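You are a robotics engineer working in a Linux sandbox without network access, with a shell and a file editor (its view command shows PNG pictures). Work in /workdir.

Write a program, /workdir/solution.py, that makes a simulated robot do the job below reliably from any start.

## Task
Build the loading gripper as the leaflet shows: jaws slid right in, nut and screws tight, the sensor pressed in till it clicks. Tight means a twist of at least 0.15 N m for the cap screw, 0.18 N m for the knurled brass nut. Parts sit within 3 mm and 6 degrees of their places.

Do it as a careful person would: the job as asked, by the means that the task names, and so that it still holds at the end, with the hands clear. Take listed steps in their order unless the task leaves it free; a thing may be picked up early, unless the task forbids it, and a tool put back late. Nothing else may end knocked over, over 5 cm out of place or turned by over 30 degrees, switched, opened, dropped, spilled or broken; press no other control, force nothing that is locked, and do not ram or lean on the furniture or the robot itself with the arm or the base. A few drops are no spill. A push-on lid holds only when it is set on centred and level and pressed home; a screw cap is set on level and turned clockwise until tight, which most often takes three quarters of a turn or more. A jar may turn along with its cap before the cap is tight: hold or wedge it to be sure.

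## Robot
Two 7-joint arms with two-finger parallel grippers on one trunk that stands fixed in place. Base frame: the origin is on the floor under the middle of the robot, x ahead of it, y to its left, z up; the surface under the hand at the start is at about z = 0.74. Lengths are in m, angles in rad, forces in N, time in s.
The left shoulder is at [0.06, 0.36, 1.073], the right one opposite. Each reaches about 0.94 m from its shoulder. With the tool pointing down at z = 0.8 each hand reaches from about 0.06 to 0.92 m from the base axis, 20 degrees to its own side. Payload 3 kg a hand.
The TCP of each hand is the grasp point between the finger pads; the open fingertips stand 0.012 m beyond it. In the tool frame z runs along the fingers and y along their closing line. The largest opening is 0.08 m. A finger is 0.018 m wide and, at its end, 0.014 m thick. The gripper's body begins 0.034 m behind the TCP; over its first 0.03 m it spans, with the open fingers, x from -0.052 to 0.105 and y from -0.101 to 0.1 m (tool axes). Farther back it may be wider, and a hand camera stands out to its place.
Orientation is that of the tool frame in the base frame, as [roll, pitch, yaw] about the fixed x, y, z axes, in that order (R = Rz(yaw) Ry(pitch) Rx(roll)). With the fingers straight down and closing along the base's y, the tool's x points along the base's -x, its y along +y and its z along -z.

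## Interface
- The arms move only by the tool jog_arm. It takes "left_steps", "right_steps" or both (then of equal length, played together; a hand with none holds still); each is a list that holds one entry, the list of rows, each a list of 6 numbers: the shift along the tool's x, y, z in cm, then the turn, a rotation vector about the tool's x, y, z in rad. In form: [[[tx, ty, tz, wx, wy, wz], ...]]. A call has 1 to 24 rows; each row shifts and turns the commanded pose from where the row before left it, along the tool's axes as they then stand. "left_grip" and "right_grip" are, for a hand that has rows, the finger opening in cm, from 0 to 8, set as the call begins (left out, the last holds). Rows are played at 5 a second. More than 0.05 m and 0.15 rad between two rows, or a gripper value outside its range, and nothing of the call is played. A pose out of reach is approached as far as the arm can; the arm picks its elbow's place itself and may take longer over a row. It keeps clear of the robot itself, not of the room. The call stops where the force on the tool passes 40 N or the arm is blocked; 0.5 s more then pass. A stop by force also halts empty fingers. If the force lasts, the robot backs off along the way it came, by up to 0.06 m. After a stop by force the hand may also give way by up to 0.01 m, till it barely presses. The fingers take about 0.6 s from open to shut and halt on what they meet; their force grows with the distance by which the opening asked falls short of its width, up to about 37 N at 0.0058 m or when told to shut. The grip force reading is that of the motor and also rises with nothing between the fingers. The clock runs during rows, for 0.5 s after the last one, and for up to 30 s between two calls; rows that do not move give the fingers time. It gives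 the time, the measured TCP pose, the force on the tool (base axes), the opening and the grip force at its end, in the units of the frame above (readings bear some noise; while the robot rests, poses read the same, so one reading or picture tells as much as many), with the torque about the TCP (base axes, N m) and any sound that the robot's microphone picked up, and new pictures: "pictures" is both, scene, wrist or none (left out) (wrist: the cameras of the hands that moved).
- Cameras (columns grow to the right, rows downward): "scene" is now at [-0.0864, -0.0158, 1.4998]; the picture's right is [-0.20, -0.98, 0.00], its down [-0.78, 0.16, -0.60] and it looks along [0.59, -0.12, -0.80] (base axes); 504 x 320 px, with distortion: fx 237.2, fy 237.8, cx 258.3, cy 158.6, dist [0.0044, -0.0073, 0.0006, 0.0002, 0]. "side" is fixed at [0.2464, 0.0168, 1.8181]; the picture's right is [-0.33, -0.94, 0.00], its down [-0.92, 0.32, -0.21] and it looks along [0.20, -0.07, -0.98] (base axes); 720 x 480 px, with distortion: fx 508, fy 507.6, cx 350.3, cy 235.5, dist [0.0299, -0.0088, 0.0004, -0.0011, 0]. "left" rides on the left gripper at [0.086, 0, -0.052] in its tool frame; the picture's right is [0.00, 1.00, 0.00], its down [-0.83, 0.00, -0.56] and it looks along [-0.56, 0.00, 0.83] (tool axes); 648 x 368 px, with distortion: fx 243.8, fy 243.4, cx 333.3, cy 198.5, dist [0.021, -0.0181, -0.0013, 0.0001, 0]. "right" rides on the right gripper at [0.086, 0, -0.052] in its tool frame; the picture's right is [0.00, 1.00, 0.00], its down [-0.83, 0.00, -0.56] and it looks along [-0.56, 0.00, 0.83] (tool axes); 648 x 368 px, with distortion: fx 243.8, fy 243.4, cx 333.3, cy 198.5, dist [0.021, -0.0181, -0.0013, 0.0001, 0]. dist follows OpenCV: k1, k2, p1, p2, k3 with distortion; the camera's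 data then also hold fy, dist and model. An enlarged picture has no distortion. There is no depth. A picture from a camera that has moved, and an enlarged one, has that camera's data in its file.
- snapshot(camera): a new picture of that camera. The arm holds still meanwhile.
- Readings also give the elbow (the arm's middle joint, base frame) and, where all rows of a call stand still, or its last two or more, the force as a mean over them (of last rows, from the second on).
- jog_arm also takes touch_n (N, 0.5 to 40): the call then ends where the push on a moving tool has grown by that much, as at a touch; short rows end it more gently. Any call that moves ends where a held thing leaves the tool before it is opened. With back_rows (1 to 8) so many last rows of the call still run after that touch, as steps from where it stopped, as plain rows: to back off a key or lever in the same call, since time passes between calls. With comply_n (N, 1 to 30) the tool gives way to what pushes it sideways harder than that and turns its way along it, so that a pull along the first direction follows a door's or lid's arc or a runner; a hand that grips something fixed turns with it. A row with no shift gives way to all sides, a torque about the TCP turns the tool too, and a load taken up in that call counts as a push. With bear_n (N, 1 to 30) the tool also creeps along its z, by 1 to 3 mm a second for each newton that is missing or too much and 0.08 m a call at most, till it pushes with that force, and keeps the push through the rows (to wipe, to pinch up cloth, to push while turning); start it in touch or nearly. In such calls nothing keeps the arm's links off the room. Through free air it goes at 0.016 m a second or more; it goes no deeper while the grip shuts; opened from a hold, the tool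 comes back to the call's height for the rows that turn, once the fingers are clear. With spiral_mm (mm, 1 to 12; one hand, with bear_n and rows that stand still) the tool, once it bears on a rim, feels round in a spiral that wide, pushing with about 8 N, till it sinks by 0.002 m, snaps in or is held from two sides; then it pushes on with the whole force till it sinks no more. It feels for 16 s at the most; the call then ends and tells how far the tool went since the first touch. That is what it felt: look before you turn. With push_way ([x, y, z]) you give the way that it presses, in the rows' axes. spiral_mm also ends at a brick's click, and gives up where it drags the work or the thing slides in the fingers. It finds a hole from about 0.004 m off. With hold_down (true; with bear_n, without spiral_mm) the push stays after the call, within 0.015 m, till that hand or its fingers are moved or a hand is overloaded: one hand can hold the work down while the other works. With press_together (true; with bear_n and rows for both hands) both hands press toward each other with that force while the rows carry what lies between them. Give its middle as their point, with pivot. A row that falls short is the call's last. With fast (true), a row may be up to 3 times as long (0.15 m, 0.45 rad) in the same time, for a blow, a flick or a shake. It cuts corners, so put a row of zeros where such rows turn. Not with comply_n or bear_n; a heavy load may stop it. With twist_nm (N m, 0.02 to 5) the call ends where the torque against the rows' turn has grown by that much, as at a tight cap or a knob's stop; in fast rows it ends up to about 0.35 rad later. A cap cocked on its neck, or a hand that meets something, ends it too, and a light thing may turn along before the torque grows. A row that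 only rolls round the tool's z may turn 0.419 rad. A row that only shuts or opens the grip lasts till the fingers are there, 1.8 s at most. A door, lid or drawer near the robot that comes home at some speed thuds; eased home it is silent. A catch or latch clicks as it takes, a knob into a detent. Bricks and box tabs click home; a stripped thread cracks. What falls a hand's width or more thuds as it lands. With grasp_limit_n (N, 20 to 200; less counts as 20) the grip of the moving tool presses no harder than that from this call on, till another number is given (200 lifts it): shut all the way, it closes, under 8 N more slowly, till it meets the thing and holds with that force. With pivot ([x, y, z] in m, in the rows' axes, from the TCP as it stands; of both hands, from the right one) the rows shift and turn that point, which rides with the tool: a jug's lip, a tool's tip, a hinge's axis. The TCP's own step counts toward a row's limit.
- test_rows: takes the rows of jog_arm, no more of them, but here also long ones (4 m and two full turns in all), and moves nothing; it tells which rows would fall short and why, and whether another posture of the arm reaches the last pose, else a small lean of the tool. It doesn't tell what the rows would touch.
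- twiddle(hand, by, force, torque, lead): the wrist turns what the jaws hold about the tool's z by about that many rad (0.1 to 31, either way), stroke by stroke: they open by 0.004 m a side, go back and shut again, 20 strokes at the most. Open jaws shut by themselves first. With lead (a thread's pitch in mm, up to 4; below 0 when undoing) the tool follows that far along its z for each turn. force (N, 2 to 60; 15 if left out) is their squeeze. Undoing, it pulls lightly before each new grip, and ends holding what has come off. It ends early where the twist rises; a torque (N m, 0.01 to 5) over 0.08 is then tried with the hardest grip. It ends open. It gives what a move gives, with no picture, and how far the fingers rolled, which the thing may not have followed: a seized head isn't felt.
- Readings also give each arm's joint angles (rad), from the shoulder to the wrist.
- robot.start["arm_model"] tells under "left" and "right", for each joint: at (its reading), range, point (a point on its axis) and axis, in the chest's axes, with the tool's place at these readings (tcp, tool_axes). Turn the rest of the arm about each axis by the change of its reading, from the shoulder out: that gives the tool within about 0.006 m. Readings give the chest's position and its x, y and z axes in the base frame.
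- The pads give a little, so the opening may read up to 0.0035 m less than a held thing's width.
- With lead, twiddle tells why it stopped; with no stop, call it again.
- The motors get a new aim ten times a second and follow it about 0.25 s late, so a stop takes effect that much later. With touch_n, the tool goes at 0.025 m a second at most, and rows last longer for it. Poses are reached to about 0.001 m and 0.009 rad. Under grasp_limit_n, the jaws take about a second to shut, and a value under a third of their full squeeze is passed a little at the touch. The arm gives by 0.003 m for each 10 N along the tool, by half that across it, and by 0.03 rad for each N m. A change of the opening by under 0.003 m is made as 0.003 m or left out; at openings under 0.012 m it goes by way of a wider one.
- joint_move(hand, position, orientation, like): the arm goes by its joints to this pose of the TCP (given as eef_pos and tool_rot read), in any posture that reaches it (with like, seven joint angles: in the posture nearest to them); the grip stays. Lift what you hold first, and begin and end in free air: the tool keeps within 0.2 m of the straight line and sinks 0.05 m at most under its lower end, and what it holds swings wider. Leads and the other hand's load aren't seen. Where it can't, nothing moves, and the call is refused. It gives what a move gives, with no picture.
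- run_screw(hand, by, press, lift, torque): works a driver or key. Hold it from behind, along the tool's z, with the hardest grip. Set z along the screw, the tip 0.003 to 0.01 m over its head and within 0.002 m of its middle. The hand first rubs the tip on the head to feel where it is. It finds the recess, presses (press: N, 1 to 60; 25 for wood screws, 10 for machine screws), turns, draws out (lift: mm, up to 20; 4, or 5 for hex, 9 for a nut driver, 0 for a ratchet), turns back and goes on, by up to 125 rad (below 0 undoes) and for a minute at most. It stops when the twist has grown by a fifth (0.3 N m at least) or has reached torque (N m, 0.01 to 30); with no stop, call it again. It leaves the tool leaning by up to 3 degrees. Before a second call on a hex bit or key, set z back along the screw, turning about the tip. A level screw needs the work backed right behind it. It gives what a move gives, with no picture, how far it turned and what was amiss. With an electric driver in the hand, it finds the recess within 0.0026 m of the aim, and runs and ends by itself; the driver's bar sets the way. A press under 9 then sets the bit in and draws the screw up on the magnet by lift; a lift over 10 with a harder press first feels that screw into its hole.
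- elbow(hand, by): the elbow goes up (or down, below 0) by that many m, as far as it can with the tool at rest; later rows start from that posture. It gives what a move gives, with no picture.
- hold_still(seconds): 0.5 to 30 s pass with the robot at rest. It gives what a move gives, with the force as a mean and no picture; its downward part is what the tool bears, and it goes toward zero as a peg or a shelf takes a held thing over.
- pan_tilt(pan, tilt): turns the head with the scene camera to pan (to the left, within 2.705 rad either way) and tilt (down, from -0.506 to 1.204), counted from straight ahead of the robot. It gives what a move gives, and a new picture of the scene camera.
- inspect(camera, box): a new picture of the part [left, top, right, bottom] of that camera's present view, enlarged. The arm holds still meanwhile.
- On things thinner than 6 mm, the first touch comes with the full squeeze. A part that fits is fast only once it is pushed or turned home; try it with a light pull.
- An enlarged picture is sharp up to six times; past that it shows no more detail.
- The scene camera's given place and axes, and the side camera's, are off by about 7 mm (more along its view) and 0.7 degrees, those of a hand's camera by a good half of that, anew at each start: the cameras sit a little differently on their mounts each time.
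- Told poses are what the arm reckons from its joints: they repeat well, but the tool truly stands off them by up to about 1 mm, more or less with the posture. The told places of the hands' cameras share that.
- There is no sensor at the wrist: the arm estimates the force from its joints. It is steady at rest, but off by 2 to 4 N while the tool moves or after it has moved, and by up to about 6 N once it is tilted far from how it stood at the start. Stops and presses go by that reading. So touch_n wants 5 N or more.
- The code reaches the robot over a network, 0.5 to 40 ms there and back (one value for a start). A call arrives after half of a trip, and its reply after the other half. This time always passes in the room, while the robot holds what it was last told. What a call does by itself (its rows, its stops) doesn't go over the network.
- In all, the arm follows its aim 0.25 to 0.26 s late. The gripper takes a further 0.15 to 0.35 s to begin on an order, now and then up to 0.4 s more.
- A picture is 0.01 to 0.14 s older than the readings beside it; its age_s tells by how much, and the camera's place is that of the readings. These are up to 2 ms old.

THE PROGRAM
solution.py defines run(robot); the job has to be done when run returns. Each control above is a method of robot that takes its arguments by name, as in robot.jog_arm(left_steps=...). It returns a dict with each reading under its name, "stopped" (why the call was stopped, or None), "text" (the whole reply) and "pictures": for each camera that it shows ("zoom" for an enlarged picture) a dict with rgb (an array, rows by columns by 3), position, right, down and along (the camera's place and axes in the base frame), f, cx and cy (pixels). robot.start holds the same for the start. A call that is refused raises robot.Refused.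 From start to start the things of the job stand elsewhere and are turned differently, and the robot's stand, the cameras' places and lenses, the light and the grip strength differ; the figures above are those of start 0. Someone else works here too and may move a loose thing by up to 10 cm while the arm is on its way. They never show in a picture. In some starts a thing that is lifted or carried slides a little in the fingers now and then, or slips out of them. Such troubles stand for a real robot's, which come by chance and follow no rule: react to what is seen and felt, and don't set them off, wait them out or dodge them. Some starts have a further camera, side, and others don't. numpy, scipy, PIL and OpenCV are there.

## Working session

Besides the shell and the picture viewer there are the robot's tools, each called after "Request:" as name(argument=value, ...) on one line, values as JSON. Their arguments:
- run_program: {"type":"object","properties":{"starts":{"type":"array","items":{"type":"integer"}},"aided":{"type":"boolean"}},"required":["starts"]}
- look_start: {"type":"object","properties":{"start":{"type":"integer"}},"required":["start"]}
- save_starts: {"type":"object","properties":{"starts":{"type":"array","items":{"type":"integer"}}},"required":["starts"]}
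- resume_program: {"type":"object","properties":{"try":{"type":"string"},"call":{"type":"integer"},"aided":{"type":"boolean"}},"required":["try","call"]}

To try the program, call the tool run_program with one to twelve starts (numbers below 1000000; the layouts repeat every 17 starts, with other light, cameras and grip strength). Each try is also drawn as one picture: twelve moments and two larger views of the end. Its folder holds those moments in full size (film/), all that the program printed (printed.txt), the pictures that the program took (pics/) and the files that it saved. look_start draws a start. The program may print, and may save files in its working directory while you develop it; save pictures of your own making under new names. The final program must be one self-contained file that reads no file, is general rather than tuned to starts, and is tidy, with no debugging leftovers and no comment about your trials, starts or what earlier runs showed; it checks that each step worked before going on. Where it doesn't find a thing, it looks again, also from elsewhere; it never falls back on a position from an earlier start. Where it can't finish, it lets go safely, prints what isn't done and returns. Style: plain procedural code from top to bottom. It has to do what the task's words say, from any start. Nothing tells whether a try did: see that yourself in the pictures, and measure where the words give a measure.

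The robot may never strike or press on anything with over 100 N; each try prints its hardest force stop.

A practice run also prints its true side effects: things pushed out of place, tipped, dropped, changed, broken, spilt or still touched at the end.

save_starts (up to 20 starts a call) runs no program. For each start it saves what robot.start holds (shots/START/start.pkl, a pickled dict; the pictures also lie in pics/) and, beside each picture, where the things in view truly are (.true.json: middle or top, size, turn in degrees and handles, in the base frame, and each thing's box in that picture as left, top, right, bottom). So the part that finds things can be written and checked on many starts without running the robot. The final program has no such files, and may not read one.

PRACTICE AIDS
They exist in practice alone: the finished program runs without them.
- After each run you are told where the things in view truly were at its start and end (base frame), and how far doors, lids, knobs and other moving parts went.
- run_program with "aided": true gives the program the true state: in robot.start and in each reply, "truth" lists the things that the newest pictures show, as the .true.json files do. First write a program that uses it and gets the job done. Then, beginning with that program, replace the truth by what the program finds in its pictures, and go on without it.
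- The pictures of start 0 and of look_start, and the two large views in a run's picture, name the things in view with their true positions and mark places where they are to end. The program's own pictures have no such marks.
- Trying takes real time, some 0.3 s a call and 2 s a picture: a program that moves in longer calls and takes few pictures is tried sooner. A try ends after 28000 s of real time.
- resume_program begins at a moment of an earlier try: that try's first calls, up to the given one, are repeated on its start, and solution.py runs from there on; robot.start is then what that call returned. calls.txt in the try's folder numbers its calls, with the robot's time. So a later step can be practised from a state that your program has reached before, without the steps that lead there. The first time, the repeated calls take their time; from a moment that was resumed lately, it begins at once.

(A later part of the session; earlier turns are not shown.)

```bash
cd /workdir && cat src/60_*.py
```

```text
# ---------------------------------------------------------------- measuring from near by

def close_up(hand, thing, margin=8 * MM, pose=None):
    return zoom_on(hand, apply(thing['pose'] if pose is None else pose, SHAPES[thing['kind']]['corners']), margin)


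def resight_body(hand):
    """Measures the body afresh with this hand's camera; all that sits on it follows."""
    chuck, shape = things_of('chuck')[0], SHAPES['chuck']
    view = zoom_on(hand, apply(chuck['pose'], shape['corners'][shape['corners'][:, 2] > -1 * MM]), 0)
    seen, share = fit_pose(view, shape, chuck['pose'], [1 * MM, 1 * MM, 1 * MM, 1e-5, 1e-5, 0.005], screens(view, chuck), 2.5 * MM)
    note('  body', gap(chuck['pose'], seen) / MM, round(share, 2))
    if share > 0.35:
        change = seen @ inv(chuck['pose'])
        for thing in state['things']:
            if thing['at'] == 'fitted' or thing['kind'] in ('chuck', 'holder', 'plate'):
                thing['pose'] = change @ thing['pose']
    return seen


def still_there(view, thing):
    shape, others = SHAPES[thing['kind']], screens(view, thing)
    if shown_share(view, shape, thing['pose'], others) < 0.85:
        return True
    starts = (thing['pose'], scan(view, shape, thing['pose'], 7 * MM, others=others)[1])
    return any(likeness(view, shape, settle(view, shape, start, others), others) > 0.25 for start in starts)


def review(hand):
    """Looks whether the loose things near the hand are still where they were."""
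    view = photograph(hand, WIDE)
    near = [thing for thing in state['things'] if thing['at'] == 'table' and np.linalg.norm((thing['pose'] - tool(hand))[:2, 3]) < 0.22]
    gone = [thing for thing in near if not still_there(view, thing) and not still_there(close_up(hand, thing, 15 * MM), thing)]
    for thing in gone:
        show(view, SHAPES[thing['kind']], thing['pose'])
        forget(thing)
    if gone:
        raise Trouble(f'the {gone[0]["kind"]} has been moved')


def sight_loose(hand, thing):
    """Measures a loose thing. Returns the move that leads from its old pose to the new."""
    view, shape = close_up(hand, thing), SHAPES[thing['kind']]
    others = screens(view, thing)
    starts = [thing['pose'], scan(view, shape, thing['pose'], 6 * MM, others=others, coloured=False)[1]]
    poses = [settle(view, shape, settle(view, shape, start, others), others, 1 * MM) for start in starts]
    score, seen = max(((edge_share(view, shape, pose, others), pose) for pose in poses), key=lambda pair: pair[0])
    if abs(seen[2, 2]) > 0.99:
        seen = unspun(thing['kind'], seen, thing['pose'])
    note('  sight', thing['kind'], gap(thing['pose'], seen) / MM, round(score, 2))
    show(view, shape, seen, others)
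    if score < 0.35:
        forget(next((base for base in things_of(thing['at'])), thing))
        raise Trouble(f'the {thing["kind"]} is not where it was')
    change, thing['pose'] = seen @ inv(thing['pose']), seen
    return change


def sight_held(hand):
    """Measures how the held thing sits in the fingers."""
    thing, hold = state['held'][hand]
    shape = SHAPES[thing['kind']]
    view = close_up(hand, thing, 7 * MM, tool(hand) @ hold)
    others, pads, pose = screens(view, thing), view['tool'] @ shift(z=7 * MM), view['tool'] @ hold

    def fitted(start):
        seen = fit_pose(view, shape, start, [2 * MM, 0.3 * MM, 2 * MM, 0.01, 0.06, 0.01], others, 1 * MM, pads)[0]
        return edge_share(view, shape, seen, others) - 8 * np.linalg.norm(gap(pads, seen @ inv(pose) @ pads)[:3]), seen
    score, seen = fitted(pose)
    first = score
    if score < 0.8:
        tried = [scan(view, shape, pads @ turn(Y * angle * DEG) @ inv(pads) @ pose, 9 * MM, pads[:3, [0, 2]].T, others, False)
                 for angle in range(-30, 31, 3)]
        score, seen = max([(score, seen)] + [fitted(start) for start in best_of(tried, 4)], key=lambda pair: pair[0])
    seen = unspun(thing['kind'], seen, pose)
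    note('  held', gap(pads, seen @ inv(pose) @ pads) / MM, round(first, 2), round(score, 2), reading(hand, 'width') / MM)
    show(view, shape, seen, others)
    if score < 0.35:
        thing['puts'] = np.inf
        raise Trouble(f'it is not clear how the {thing["kind"]} sits in the fingers')
    state['held'][hand] = (thing, inv(view['tool']) @ seen)


def riders(thing):
    """The jaw, finger and screw that slide in a slot together with this one of them."""
    body = pose_of('chuck')[:3, 3]
    return [other for other in things_of('jaw', 'finger', 'screw', at='fitted')
            if unit((other['pose'][:3, 3] - body)[:2]) @ unit((thing['pose'][:3, 3] - body)[:2]) > 0]


def sight_slider(hand, thing):
    """Measures a jaw, or the finger on it, wherever along its slot it stands; its riders follow. Returns its pose."""
    group, shape, old = riders(thing), SHAPES[thing['kind']], thing['pose']
    for slides in ([0], range(-12, 25, 3)):
        view = zoom_on(hand, np.vstack([apply(old @ shift(x * MM), shape['corners']) for x in slides]), 5 * MM)
        tried = []
        for x in slides:
            start = old @ shift(x * MM)
            others = screens(view, *group) + [(other, start @ inv(old) @ at) for other, at in solids_of(group) if at is not old]
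            seen = fit_pose(view, shape, start, [1 * MM, 1 * MM, 0.3 * MM, 0.002, 0.002, 0.02], others, 2 * MM)[0]
            tried.append((edge_share(view, shape, seen, others), seen))
        score, seen = max(tried, key=lambda pair: pair[0])
        note('  slider', thing['kind'], gap(old, seen) / MM, round(score, 2))
        show(view, shape, seen, others)
        if score > 0.7 and np.linalg.norm(gap(old, seen)[:3]) < 2 * MM:
            break
    if score < 0.4:
        raise Trouble(f'the {thing["kind"]} is not to be seen in its place')
    for rider in group:
        rider['pose'] = levelled(seen, old) @ inv(old) @ rider['pose']
    return seen


def sight_base(hand, base):
    """Measures the thing that is to take the held one. Returns its pose."""
    if base['at'] in ('fixed', 'fitted'):
        seen = resight_body(hand)
        if base['kind'] != 'holder':
            return seen if base['kind'] == 'chuck' else sight_slider(hand, base)
    view = close_up(hand, base, 5 * MM)
    shape, others, loose = SHAPES[base['kind']], screens(view, base), base['at'] == 'table'
    starts = [base['pose'], scan(view, shape, base['pose'], 5 * MM, others=others, coloured=False)[1]]
    poses = [fit_pose(view, shape, start, [1 * MM, 1 * MM, (1 if loose else 0.3) * MM, 0.002, 0.002, 0.02], others, 2 * MM)[0]
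             for start in starts]
    score, seen = max(((edge_share(view, shape, pose, others) - 0.05 * i, pose) for i, pose in enumerate(poses)), key=lambda pair: pair[0])
    note('  base', base['kind'], gap(base['pose'], seen) / MM, round(score, 2))
    show(view, shape, seen, others)
    if score < 0.3:
        if loose:
            forget(base)
        raise Trouble(f'the {base["kind"]} is not where it was')
    base['pose'] = levelled(seen, base['pose'])
    return seen


def sight_fitted(hand, thing):
    """Measures a thing on the body. Returns its pose and how well that agrees with the picture."""
    resight_body(hand)
    view, shape = close_up(hand, thing, 10 * MM), SHAPES[thing['kind']]
    others, outward = screens(view, thing), unit(np.cross(Z, thing['pose'][:3, 1]))
    starts = [thing['pose'], scan(view, shape, thing['pose'], 9 * MM, (outward, Z), others, False)[1]]
    poses = [unspun(thing['kind'], fit_pose(view, shape, start, [2 * MM] * 3 + [0.01, 0.01, 0.1], others, 2.5 * MM)[0], start)
             for start in starts]
    score, seen = max(((edge_share(view, shape, pose, others) - 0.08 * i, pose) for i, pose in enumerate(poses)), key=lambda pair: pair[0])
    note('  fitted', thing['kind'], gap(thing['pose'], seen) / MM, round(score, 2))
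    show(view, shape, seen, others)
    return seen, score


def look_at(thing):
    """Brings a camera to look at a thing on the body from outside. Returns the hand."""
    point = middle_of(thing)
    out = point - pose_of('chuck')[:3, 3]
    yaws = np.arctan2(out[1], out[0]) + np.pi + np.arange(-30, 31, 15) * DEG if np.linalg.norm(out[:2]) > 0.02 else np.arange(12) * 30 * DEG
    height = max(point[2] + 0.08, pose_of('chuck')[2, 3] + 0.115)
    hand = go_over([shift(*point[:2], height) @ turn(Z * yaw) @ DOWN for yaw in yaws], 0, 0.06)[0]
    if reading(hand, 'width') < 0.055:
        grip(hand, 0.06)
    return hand


def sits(thing, seen, score):
    off = gap(thing['pose'], seen)
    return score > 0.35 and np.linalg.norm(off[:2]) < 2.2 * MM and abs(off[2]) < 2.5 * MM and np.linalg.norm(off[3:]) < 5 * DEG


def confirm(hand, thing):
    """Checks that a thing that has been fitted sits in its place; if not, it counts as loose again."""
    seen, score = sight_fitted(hand, thing)
    if not sits(thing, seen, score):
        seen, score = sight_fitted(look_at(thing), thing)
    if sits(thing, seen, score) or (thing['kind'] == 'jaw' and score > 0.35 and abs(gap(thing['pose'], seen)[2]) < 2.5 * MM):
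        thing['pose'] = levelled(seen, thing['pose'])
        return
    thing.update(pose=seen, at='table')
    if score < 0.5:
        forget(thing)
    raise Trouble(f'the {thing["kind"]} does not sit in its place')


# ---------------------------------------------------------------- taking and leaving things

def arrive(hand, target, speed=0.1, **options):
    """A straight move in free air."""
    for _ in range(3):
        reply = move(hand, target, speed, **options)
        if reply['stopped']:
            raise Trouble(f'the {hand} hand met something: {reply["stopped"]}')
        miss = gap(tool(hand), target)
        note('  arrive', _, miss / MM)
        if np.linalg.norm(miss[:3]) < 1.1 * MM + speed / 100 and np.linalg.norm(miss[3:]) < 0.011:
            return
        state['aim'][hand] = tool(hand)
        options.pop('opening', None)
    if np.linalg.norm(miss[:3]) > 2.5 * MM:
        raise Trouble(f'the {hand} hand cannot get there')


def creep(hand, target, speed, force=8.0):
    """A slow straight move that ends at a touch. Returns how far the hand stayed short of the target.

    The force reading drifts as the arm moves, so a touch counts only if the hand is held up a second time."""
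    for _ in range(2):
        reply = move(hand, target, speed, touch_n=force)
        short = np.linalg.norm(gap(tool(hand), target)[:3])
        note('  creep', gap(tool(hand), target) / MM, reading(hand, 'force'), (reply['stopped'] or '')[:60])
        if not reply['stopped'] or short < 2 * MM:
            break
        speed = min(speed, 0.006)
    return short


def grip(hand, opening, squeeze=200):
    jog(hand, [STILL], opening, grasp_limit_n=squeeze)
    return float(reading(hand, 'width'))


def take(leg):
    thing, hand, pose = leg['thing'], leg['hand'], leg['from']
    thing.setdefault('tried', []).append((hand, leg['grip']))
    travel(hand, hover_over(pose @ leg['grip']), leg['from joints'])
    if reading(hand, 'width') < 0.055:
        grip(hand, 0.06)
    review(hand)
    pose = sight_loose(hand, thing) @ pose
    tip = apply(pose @ leg['grip'], [(x, 0, 12 * MM) for x in (-9 * MM, 9 * MM)])[:, 2].min()
    over = apply(pose, SHAPES[thing['kind']]['corners'])[:, 2].max() + 8 * MM - tip
    arrive(hand, raised(pose @ leg['grip'], over), 0.15, opening=leg['width'] + 2 * PLAY)
    pose = sight_loose(hand, thing) @ pose
    grasp = pose @ leg['grip']
    arrive(hand, raised(grasp, over - 4 * MM), 0.03)
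    if creep(hand, raised(grasp, 3 * MM), 0.025) > 2 * MM or creep(hand, grasp, 0.005) > 2 * MM:
        raise Trouble(f'the fingers came down on something by the {thing["kind"]}')
    aside = gap(tool(hand), grasp)[:3] * [1, 0, 1]
    width = grip(hand, 0, 20 if thing['kind'] == 'buffer' else 200)
    note('  grip', width / MM, reading(hand, 'grip_force'), reading(hand, 'force'))
    if not (2.5 * MM if 'rough' in leg else leg['width'] - 4 * MM) < width < leg['width'] + 1.5 * MM:
        raise Trouble(f'the fingers missed the {thing["kind"]}')
    state['held'][hand] = (thing, shift(*aside) @ inv(leg['grip']))
    thing.update(at='hand', puts=np.inf if 'rough' in leg else 0)
    lifted = raised(grasp, 0.02)
    jog(hand, rows_to(state['aim'][hand], lifted, 0.035) + rows_to(lifted, hover_over(grasp), 0.1))


def let_go(hand, pose, at):
    """Opens the fingers on a thing that then rests at this pose, and draws the hand up."""
    thing = state['held'].pop(hand)[0]
    thing.update(pose=pose, at=at)
    grip(hand, reading(hand, 'width') + 2 * PLAY + 1 * MM)
    move(hand, raised(tool(hand), 0.02), 0.05)
    move(hand, hover_over(tool(hand)), 0.15, opening=0.06)


def has_slid(leg):
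    slide = gap(np.eye(4), shift(z=-7 * MM) @ state['held'][leg['hand']][1] @ leg['grip'] @ shift(z=7 * MM))
    return np.linalg.norm(slide[:3]) > 2 * MM or np.linalg.norm(slide[3:]) > 4 * DEG


def bring(leg):
    """Carries the held thing over its place and measures both. Returns the thing's pose for letting go, and at rest."""
    hand, place = leg['hand'], leg['site']
    local, lift = inv(place['on']['pose']) @ leg['to'], leg['to'][2, 3] - place['poses'][0][2, 3]
    travel(hand, raised(leg['to'] @ leg['grip'], max(place['entry'] - lift, 0) + place.get('above', 0.045)), leg['to joints'])
    base = sight_base(hand, place['on'])
    sight_held(hand)
    if has_slid(leg):
        raise Trouble('it has slid in the fingers')
    return base @ local, raised(base @ local, -lift)


def downward(hand):
    return (-tool(hand)[2, :3]).tolist()


def enter(hand, mouth, depth):
    """Takes the held thing that far into or over what takes it, feeling for the way if it lands on the rim.

    mouth is the tool's pose when the two just meet. Returns the sideways shift that the tool was led by."""
    arrive(hand, raised(mouth, 2.5 * MM), 0.04)
    if creep(hand, raised(mouth, -depth), 0.005, 8) > depth - 2.5 * MM:
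        reply = jog(hand, [STILL] * 3, bear_n=9, spiral_mm=3.5, push_way=downward(hand))
        note('  spiral', (tool(hand) - mouth)[:3, 3] / MM, reply['text'].splitlines()[-1])
        if mouth[2, 3] - tool(hand)[2, 3] < 2.5 * MM:
            raise Trouble('it does not go in')
    aside = (tool(hand) - mouth)[:2, 3]
    return shift(*aside * (np.linalg.norm(aside) > 0.7 * MM))


def lower(leg):
    """Sets the held thing down or puts it over or into what takes it."""
    hand, (pose, rest) = leg['hand'], bring(leg)
    back = inv(state['held'][hand][1])
    mouth, end = raised(rest, leg['site']['entry']) @ back, pose @ back
    way = mouth[2, 3] - end[2, 3]
    if way > 4 * MM:
        end = enter(hand, mouth, min(way, 6 * MM)) @ end
    else:
        arrive(hand, raised(end, 4 * MM), 0.04)
    if way > 12 * MM and creep(hand, raised(end, 3 * MM), 0.02, 12) > 3 * MM:
        raise Trouble('it does not go down')
    if tool(hand)[2, 3] > end[2, 3] + 0.5 * MM and creep(hand, end, 0.005, 8) > 2.5 * MM:
        raise Trouble('it does not go home')
    let_go(hand, rest, leg['site']['at'])


def put_down(hand):
    """Lays the held thing on an open part of the table by touch, as near to its usual face as can be, and each time turned anew."""
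    thing, hold = state['held'][hand]
    shape, (_, (leaning,), (height,)) = SHAPES[thing['kind']], laying_down(thing['kind'], inv(hold)[None])
    spot = [*open_spot((0.47, 0.15 * SIDE[hand]), shape['radius'], relief()), state['table'] + height]
    above = np.linalg.norm(apply(hold, shape['corners']), axis=1).max() + 0.02
    state['spin'] += 137 * DEG
    poses = [placed(turn(Z * state['spin']) @ spin @ leaning, spot) for spin in SPINS]
    options = {'width': float(reading(hand, 'width')), 'hands': [hand], 'lifts': (0, 2, 5, 10, 20)}
    try:
        pose = go_over(poses[:8], above, **options)[1]
    except Trouble:
        pose = go_over(poses, above, **options)[1]
    note('put down', thing['kind'], pose[:3, 3], pose[:3, 2], (pose @ hold)[2, :3])
    creep(hand, pose, 0.012, 6)
    let_go(hand, tool(hand) @ hold, 'table')
    forget(thing)


def lift_clear(hand):
    """Draws a hand straight up from whatever it was doing; it lets go of what is held fast."""
    state['aim'][hand] = start = tool(hand)
    thing, hold = state['held'].get(hand, (None, np.eye(4)))
    if min(start[2, 3], (start @ hold)[2, 3] + 0.03) > state['table'] + 0.165:
        return
    if thing and creep(hand, raised(start, 0.025), 0.015, 12) > 5 * MM and tool(hand)[2, 3] < start[2, 3] + 0.01:
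        move(hand, start, 0.02)
        let_go(hand, start @ hold, 'table')
        return
    if not thing and reading(hand, 'grip_force') > 10 and reading(hand, 'width') > 2.5 * MM:
        grip(hand, reading(hand, 'width') + 2 * PLAY)
    move(hand, hover_over(tool(hand)), 0.08)


def persist(tries, step, *arguments):
    """Does a step; after a trouble it lifts the hands, looks for what is lost and has another go."""
    for attempt in range(tries):
        try:
            for hand in HANDS if attempt else ():
                lift_clear(hand)
            look_again(thoroughly=False)
            return step(*arguments)
        except Trouble as trouble:
            print(f'Trouble: {trouble}.')
            note('TROUBLE', trouble)
    raise Trouble(f'{tries} goes have failed')


def pick_up(kind, goals):
    """Takes a thing of this kind, or one that is in its way. Returns the leg if the thing sits in the hand as planned."""
    look_again(thoroughly=False)
    if all(thing['at'] == 'fitted' for thing in things_of(kind)):
        look_again(thoroughly=True)
    if all(thing['at'] == 'fitted' for thing in things_of(kind)):
        raise Trouble(f'a {kind} is nowhere to be seen')
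    leg = choose_leg(kind, goals) or clearing_leg(kind)
    take(leg)
    if 'rough' not in leg:
        sight_held(leg['hand'])
        return None if has_slid(leg) else leg


def go_on_with(hand, kind, goals):
    """The next leg for the thing in this hand; if there is none, or too many have failed, the thing is put down."""
    thing = state['held'][hand][0]
    if thing['puts'] < 5:
        sight_held(hand)
        leg = onward_leg(hand, goals if thing['puts'] < 3 and thing['kind'] == kind else [])
        if leg:
            return leg
    put_down(hand)


def carry(kind, places, put):
    """Takes a thing of this kind to one of its places, by way of others if it has to be taken anew, and fits it by put."""
    for _ in range(9):
        goals = places()
        leg = go_on_with(*state['held'], kind, goals) if state['held'] else pick_up(kind, goals)
        if not leg:
            continue
        thing = state['held'][leg['hand']][0]
        thing['puts'] += 1
        if any(leg['site'] is goal for goal in goals):
            put(leg)
            if thing['at'] == 'fitted':
                confirm(leg['hand'], thing)
            thing.update(puts=0, tried=[])
            return
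        lower(leg)
    raise Trouble(f'the {kind} does not get to its place')
```

```bash
cd /workdir && cat src/70_*.py; cat dev/t11.py
```

```text
# ---------------------------------------------------------------- the steps of the leaflet
# Each step does only what is still to be done, so it can be begun again after a trouble.
# Heights are in mm over the floor of the slots, or over the foot of the part that takes the next.

POST_TOP, JAW_OUT, NUT_START, NUT_HOME, SCREW_START, SCREW_HOME, SENSOR_HOME = 49.7, 42, 58.6, 51, -0.5, -7.5, 38
PITCH = 1.25
STROKES = ((240, 0), (120, 3), (60, 6))  # turns (degrees) after which the key fits its socket again, and their costs
NUT_TWIST, SCREW_TWIST = 0.26, 0.38  # well over what counts as tight, since the arm only estimates the twist


def slot(i):
    return pose_of('chuck') @ turn(Z * 120 * i * DEG)


def on_slot(kind, i):
    """The fitted thing of this kind on a slot, or None."""
    return next((thing for thing in things_of(kind, at='fitted') if (inv(slot(i)) @ thing['pose'])[0, 3] > 0), None)


def fit_on_post(kind, height, lifts):
    def places():
        poses = [slot(0) @ shift(z=height * MM) @ turn(Z * np.pi / 3) @ spin for spin in SPINS[::8 if kind == 'star' else 1]]
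        return [site(poses, lifts, on=things_of('chuck')[0], at='fitted', entry=(POST_TOP - height) * MM)]
    if not things_of(kind, at='fitted'):
        carry(kind, places, lower)


def jaw_sites(i):
    return [site([slot(i) @ shift(JAW_OUT * MM)], sweep=[shift(x * MM) for x in (0, 25, 52)], on=things_of('chuck')[0], at='fitted',
                 entry=0, above=0.08)]


def slide_in(leg):
    """Sets the held jaw's nose on the ledge and slides it along its slot to the ring; each go at another height."""
    hand, pose = leg['hand'], bring(leg)[0]
    jaw, hold = state['held'][hand]
    height = (-0.4, 0.0, 0.5)[jaw['puts'] % 3]

    def at(out, higher=0.0):
        return pose @ shift(out * MM, 0, (height + higher) * MM) @ inv(hold)
    arrive(hand, at(51, 3), 0.05)
    creep(hand, at(51), 0.005)
    for out, speed in ((40, 0.007), (22, 0.02), (3, 0.02), (-1.5, 0.004)):
        if creep(hand, at(out), speed, 14 if out > 0 else 10) > 3.5 * MM:
            creep(hand, at(53, 0.4), 0.008, 20)
            raise Trouble('the jaw sticks in its slot')
    let_go(hand, pose, 'fitted')


def stands_out(thing):
    """How far a jaw, or the finger on it, stands out of its place along the slot."""
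    return (thing['pose'] - pose_of('chuck'))[:3, 3] @ thing['pose'][:3, 0] - (JAW_OUT + 6 * (thing['kind'] == 'finger')) * MM


def push_jaw(i):
    """Pushes a jaw that stands out of its place in again with the shut fingers, and checks it."""
    shown = on_slot('finger', i) or on_slot('jaw', i)
    for _ in range(3):
        out = stands_out(shown)
        note('jaw', i, 'out', out / MM)
        if out < 1.4 * MM:
            return
        behind = slot(i) @ shift((JAW_OUT + 26 + 4) * MM + out, 0, 17 * MM)
        poses = [behind @ turn(Y * tilt * DEG) @ shift(9 * MM, 0, 12 * MM) @ spin @ DOWN for tilt in (0, 20) for spin in SPINS[::12]]
        hand, pose = go_over(poses, 0.07, lifts=(0, 5) if shown['kind'] == 'jaw' else (0, 7, 14))
        arrive(hand, raised(pose, 0.03), opening=0)
        if creep(hand, pose, 0.02) > 2 * MM:
            raise Trouble('the fingers do not get behind the jaw')
        creep(hand, shift(*-slot(i)[:3, 0] * (out + 6 * MM)) @ pose, 0.005, 10)
        move(hand, pose, 0.03)
        move(hand, hover_over(pose))
        for thing in riders(shown):
            thing['pose'] = shift(*-slot(i)[:3, 0] * out) @ thing['pose']
        sight_base(look_at(shown), shown)
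    raise Trouble('a jaw does not stay in')


def fit_jaws():
    for i in range(3):
        if not on_slot('jaw', i):
            carry('jaw', lambda: jaw_sites(i), slide_in)
            checkpoint(f'jaw{i}')
        push_jaw(i)


def nut_sites():
    return [site([pose_of('chuck') @ shift(z=NUT_START * MM) @ spin for spin in SPINS], on=things_of('chuck')[0], at='fitted',
                 entry=4 * MM, sweep=[turn(-Z * angle) for angle in (0, 1.0, 2.0, 3.1)], centred=True)]


def start_nut(leg):
    """Sets the held nut on its thread and gives it half a turn."""
    hand, pose = leg['hand'], bring(leg)[0]
    hold = state['held'][hand][1]
    arrive(hand, raised(pose, 7 * MM) @ inv(hold), 0.04)
    creep(hand, raised(pose, 3 * MM) @ inv(hold), 0.005)
    jog(hand, [STILL] * 8, bear_n=6)
    if (tool(hand) @ hold - pose)[2, 3] > 2.2 * MM:
        jog(hand, [STILL] * 3, bear_n=8, spiral_mm=3)
    note('  nut on', gap(pose, tool(hand) @ hold) / MM, reading(hand, 'force'))
    if (tool(hand) @ hold - pose)[2, 3] > 2.2 * MM:
        raise Trouble('the nut does not go on its thread')
    jog(hand, [gap(np.eye(4), hold @ turn(-Z * 0.14) @ inv(hold))] * 22, bear_n=6)
    note('  nut turned', gap(pose, tool(hand) @ hold) / MM, reading(hand, 'force'))
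    let_go(hand, raised(pose, -0.5 * MM), 'fitted')


def turn_to_middle(hand, point):
    """The upright tool pose at this point, with the wrist at least a radian from its ends."""
    low, high = joint_range(hand)
    roll = reading(hand, 'joint angles')[6]
    return placed(turn(Z * (heading(tool(hand) @ DOWN) + SIDE[hand] * (np.clip(roll, low[6] + 1, high[6] - 1) - roll))) @ DOWN, point)


def twist_held(hand, angle):
    """Grips, turns on by that angle while the pads slip, and opens. Returns the twist that the thing withstood."""
    grip(hand, 0)
    jog(hand, rolls(angle, 0.03))
    loaded = reading(hand, 'torque')[2]
    grip(hand, reading(hand, 'width') + 2 * PLAY)
    note('  twist', loaded - reading(hand, 'torque')[2], reading(hand, 'force'))
    return loaded - reading(hand, 'torque')[2]


def tighten_nut(nut):
    hand, pose = go_over([shift(*nut['pose'][:2, 3], nut['pose'][2, 3] + 13.5 * MM) @ spin @ DOWN for spin in SPINS], 0.05, 26.6 * MM, nut)
    height = (inv(pose_of('chuck')) @ nut['pose'])[2, 3] / MM
    resight_body(hand)
    for _ in range(6):
        grasp = placed(turn(Z * heading(tool(hand) @ DOWN)) @ DOWN, apply(pose_of('chuck'), Z * (height + 13.5) * MM))
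        if tool(hand)[2, 3] > grasp[2, 3] + 0.02:
            arrive(hand, raised(grasp, 0.015), 0.06, opening=0.038)
        if creep(hand, grasp, 0.015) > 2 * MM:
            raise Trouble('the fingers came down on the nut')
        reply = call('twiddle', hand=hand, by=31, force=25, lead=PITCH, torque=NUT_TWIST)
        say('  twiddle', hand, reply)
        state['aim'][hand] = tool(hand)
        height = max(height - PITCH * abs(reply['fingers rolled']) / (2 * np.pi), NUT_HOME)
        nut['pose'] = pose_of('chuck') @ shift(z=height * MM)
        if 'twist' in reply['text'] and height < NUT_HOME + 2:
            arrive(hand, turn_to_middle(hand, apply(pose_of('chuck'), Z * (NUT_HOME + 13.5) * MM)), 0.02)
            if twist_held(hand, 0.36) > 0.19:
                break
    else:
        raise Trouble('the nut does not get tight')
    nut['pose'] = pose_of('chuck') @ shift(z=NUT_HOME * MM)
    move(hand, hover_over(tool(hand)), 0.1)
    grip(hand, 0.06)
    seen, score = sight_fitted(hand, nut)
    if not sits(nut, seen, score):
        raise Trouble('the nut is not down on the star')
    sight_fitted(hand, things_of('star')[0])


def fit_nut():
    if not things_of('nut', at='fitted'):
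        carry('nut', nut_sites, start_nut)
        checkpoint('nut on')
    tighten_nut(things_of('nut')[0])


def finger_sites(jaw):
    return [site([jaw['pose'] @ shift(6 * MM, 0, 27 * MM)], (0.2,), on=jaw, at='fitted', entry=7 * MM)]


def fit_fingers():
    for i in range(3):
        if not on_slot('finger', i):
            carry('finger', lambda: finger_sites(on_slot('jaw', i)), lower)
            checkpoint(f'finger{i}')


def screw_sites(finger):
    return [site(alike('screw', finger['pose'] @ shift(z=SCREW_START * MM)), (0, 2), on=finger, at='fitted', entry=(9.5 - SCREW_START) * MM)]


def key_sites(finger, screw):
    """The key's tip a little over the screw's head, with room for a stroke; a leaning hand reaches farther but turns less."""
    tip = shift(*finger['pose'][:2, 3], screw['pose'][2, 3] + 30 * MM)
    return [site([tip @ spin for spin in SPINS], on=finger, screw=screw, at='screw', entry=0, above=0.03, centred=not cost, cost=cost,
                 tilt=27 * DEG, stroke=stroke * DEG, sweep=[turn(-Z * angle * DEG) for angle in np.linspace(0, stroke, 5)]) for stroke, cost in STROKES]


def screw_height(hand, screw, finger):
    """Measures how high the screw's tip stands over the finger's foot (mm)."""
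    base = sight_slider(hand, finger)
    view, shape = close_up(hand, screw, 10 * MM), SHAPES['screw']
    others = screens(view, screw)
    poses = [fit_pose(view, shape, base @ shift(z=z * MM), [0.3 * MM, 0.3 * MM, 2 * MM] + [0.002] * 3, others, 1.5 * MM)[0]
             for z in np.arange(SCREW_HOME, 4, 2)]
    score, seen = max(((edge_share(view, shape, pose, others), pose) for pose in poses), key=lambda pair: pair[0])
    note('  screw', gap(base, seen) / MM, round(score, 2))
    show(view, shape, seen, others)
    if score < 0.35:
        forget(screw)
        raise Trouble('the screw is not in its hole')
    screw['pose'] = seen
    return gap(base, seen)[2] / MM


def turn_key(hand, angle, step, axis):
    """One stroke with the key pressed on the screw. Returns whether the screw withstood the twist, also when tried slowly."""
    tip = state['held'][hand][1][:3, 3].tolist()
    jog(hand, [STILL] * 5, bear_n=7, push_way=axis.tolist())
    if not jog(hand, rolls(angle, step, axis), bear_n=7, push_way=axis.tolist(), pivot=tip, twist_nm=SCREW_TWIST)['stopped']:
        return False
    jog(hand, rolls(-0.15, 0.05, axis), pivot=tip)
    stopped = jog(hand, rolls(0.45, 0.02, axis), pivot=tip, twist_nm=SCREW_TWIST)['stopped']
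    jog(hand, rolls(-0.12, 0.05, axis), pivot=tip)
    return 'torque' in (stopped or '')


def drive(leg):
    """Runs a screw home with the held key, stroke by stroke, and leaves its jaw pushed in."""
    hand, (finger, screw, stroke, centred) = leg['hand'], map(leg['site'].get, ('on', 'screw', 'stroke', 'centred'))
    pose = bring(leg)[0]
    start = turn(Z * heading(tool(hand) @ DOWN)) @ DOWN if centred else pose @ inv(state['held'][hand][1])
    axis, tip = Z if centred else -start[2, :3], state['held'][hand][1][:3, 3]
    for count in range(round(68 / stroke)):
        if count % round(17 / stroke) == 0:
            height = screw_height(hand, screw, finger)
        arrive(hand, placed(start, apply(finger['pose'], Z * (max(height, SCREW_HOME) + 26) * MM)) @ shift(*-tip), 0.04)
        tight = turn_key(hand, stroke, 0.41 if height > SCREW_HOME + 1.6 else 0.18, axis)
        note('  stroke', count, round(height, 1), (inv(finger['pose']) @ tool(hand) @ shift(*tip))[:3, 3] / MM, reading(hand, 'joint angles')[6], tight)
        if tight:
            move(hand, shift(*-finger['pose'][:3, 0] * (max(stands_out(finger), 0) + 1.2 * MM)) @ state['aim'][hand], 0.004)
        height -= PITCH * stroke / (2 * np.pi)
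        turned = wrap(heading(start @ inv(tool(hand))) - stroke / 2) + stroke / 2
        clear = (apply(finger['pose'], Z * (max(height, SCREW_HOME) + 34) * MM) - apply(tool(hand), tip))[2]
        jog(hand, [np.r_[-axis * clear / 2, 0, 0, 0]] * 2 + [STILL] + rolls(-turned, 0.41, axis), pivot=tip.tolist())
        state['aim'][hand] = tool(hand)
        if tight:
            break
    move(hand, raised(tool(hand), 0.02), 0.05)
    screw['tight'] = screw_height(hand, screw, finger) < SCREW_HOME + 0.8 and tight
    if not screw['tight']:
        raise Trouble('the screw is not tight yet')


def fit_screws():
    for i in range(3):
        if not on_slot('screw', i):
            carry('screw', lambda: screw_sites(on_slot('finger', i)), lower)
            checkpoint(f'screw{i}')
    for i in range(3):
        if not on_slot('screw', i).get('tight'):
            carry('key', lambda: key_sites(on_slot('finger', i), on_slot('screw', i)), drive)
            checkpoint(f'tight{i}')


def return_key():
    if not things_of('key', at='stand'):
        carry('key', stand_sites, lower)


def clicked():
    return 'snap' in state['sounds'] or 'click' in state['sounds']


def press_sensor(sensor):
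    """Presses the sensor home with the shut fingers, harder if it does not click."""
    top = Z * (SENSOR_HOME + 46 + 12) * MM
    hand, pose = go_over([pose_of('holder') @ shift(*top) @ spin @ DOWN for spin in SPINS], 0.05, without=sensor)
    resight_body(hand)
    pose = placed(pose, apply(pose_of('holder'), top))
    for force in (22, 33):
        if not clicked():
            arrive(hand, raised(pose, 0.008), 0.04, opening=0)
            say('  press', hand, move(hand, raised(pose, -0.018), 0.004, touch_n=force))
            move(hand, raised(pose, 0.012), 0.03)
    move(hand, hover_over(pose), opening=0.06)
    sensor['pose'] = pose_of('holder') @ shift(z=SENSOR_HOME * MM)
    seen, score = sight_fitted(hand, sensor)
    if not sits(sensor, seen, score) or not (clicked() or gap(sensor['pose'], seen)[2] < 0.4 * MM):
        state['sounds'] = ''
        raise Trouble('the sensor has not clicked home')


def sensor_sites():
    holder = things_of('holder')[0]
    return [site(alike('sensor', holder['pose'] @ shift(z=(SENSOR_HOME + 2) * MM)), (0, 3), on=holder, at='fitted', entry=18 * MM)]


def fit_sensor():
    if not things_of('sensor', at='fitted'):
        carry('sensor', sensor_sites, lower)
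        state['sounds'] = ''
        checkpoint('sensor in')
    press_sensor(things_of('sensor')[0])


def check_jaws():
    for i in range(3):
        sight_base(look_at(on_slot('finger', i)), on_slot('finger', i))
        push_jaw(i)


STEPS = [('finding the parts', 2, survey), ('the ring', 8, fit_on_post, 'ring', 0, (0.5, 4, 6, 8, 10)), ('the jaws', 14, fit_jaws),
         ('the buffer', 8, fit_on_post, 'buffer', 24, (0.5, 4)), ('the star', 8, fit_on_post, 'star', 38, (0.3,)),
         ('the nut', 8, fit_nut), ('the fingers', 14, fit_fingers), ('the screws', 20, fit_screws), ('the sensor', 8, fit_sensor),
         ('checking the jaws', 4, check_jaws), ('putting the key back', 6, return_key)]


def leave():
    """Leaves nothing in the hands and takes them out of the way."""
    for hand, (thing, _) in list(state['held'].items()):
        if thing['kind'] == 'key' and thing['puts'] < 5 and things_of('stand'):
            return_key()
        else:
            put_down(hand)
    for hand in HANDS:
        travel(hand, parking(hand))


def work(steps):
    for i, (name, *step) in enumerate(steps):
        try:
            persist(*step)
            checkpoint(name)
        except Trouble as trouble:
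            print(f'Stopped at {name}: {trouble}. Not done: {", ".join(step[0] for step in steps[i:])}.')
            for hand in HANDS:
                persist(2, lift_clear, hand)
            return
    print('The loading gripper is built.')


def run(robot):
    begin(robot)
    try:
        work(STEPS)
        persist(3, leave)
    except Trouble as trouble:
        print(f'The hands could not be cleared away: {trouble}.')
exec(open('/workdir/dev/env.py').read())
GO={'jaw':lambda:jaw_sites(1),'finger':lambda:finger_sites(on_slot('jaw',1)),'screw':lambda:screw_sites(on_slot('finger',1)),'sensor':sensor_sites,'nut':nut_sites,
    'key':lambda:key_sites(on_slot('finger',1),on_slot('screw',1))}
def post(kind,height,lifts): return lambda:[site([slot(0)@shift(z=height*MM)@turn(Z*np.pi/3)@s for s in SPINS[::8 if kind=='star' else 1]],lifts,on=things_of('chuck')[0],at='fitted',entry=0)]
GO.update(ring=post('ring',0,(0.5,4,6,8,10)),buffer=post('buffer',24,(0.5,4)),star=post('star',38,(0.3,)))
CP={'ring':'finding_the_parts','jaw':'jaw0','buffer':'the_jaws','star':'the_buffer','nut':'the_star','finger':'finger0','screw':'screw0','key':'screw2','sensor':'screw2'}
def chainof(kind,th):
    for i in range(5):
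        t0=time.time(); goals=GO[kind](); leg=choose_leg(kind,goals)
        if not leg: print('   !!! none',round(time.time()-t0)); return
        th=leg['thing']; s=leg['site']
        if any(s is g for g in goals): print('      ok',round(time.time()-t0),s.get('stroke','')); th.update(at='fitted',pose=placed(leg['to'],[*leg['to'][:2,3],s['poses'][0][2,3]])); return
        th['pose']=s['then']['poses'][0] if 'then' in s else placed(leg['to'],[*leg['to'][:2,3],s['poses'][0][2,3]]); th['at']=s['at']; print('      ->',th['pose'][2,:3],'then' in s,round(time.time()-t0))
if __name__=='__main__':
  for kind in sys.argv[1:]:
    for face in FACES[kind][kind not in('key','screw','sensor'):]:
        restore(f'/workdir/runs/035_start2/{CP[kind]}.pkl'); state['things']=[t for t in state['things'] if t['kind']!=kind or t['at']=='fitted']
        spot=open_spot((0.45,0.2),0.04,relief()); th={'kind':kind,'at':'table','pose':shift(*spot,0.74)@turn(Z*0.6)@resting(kind,face)}; state['things'].append(th)
        print(kind,face,spot); chainof(kind,th)
```

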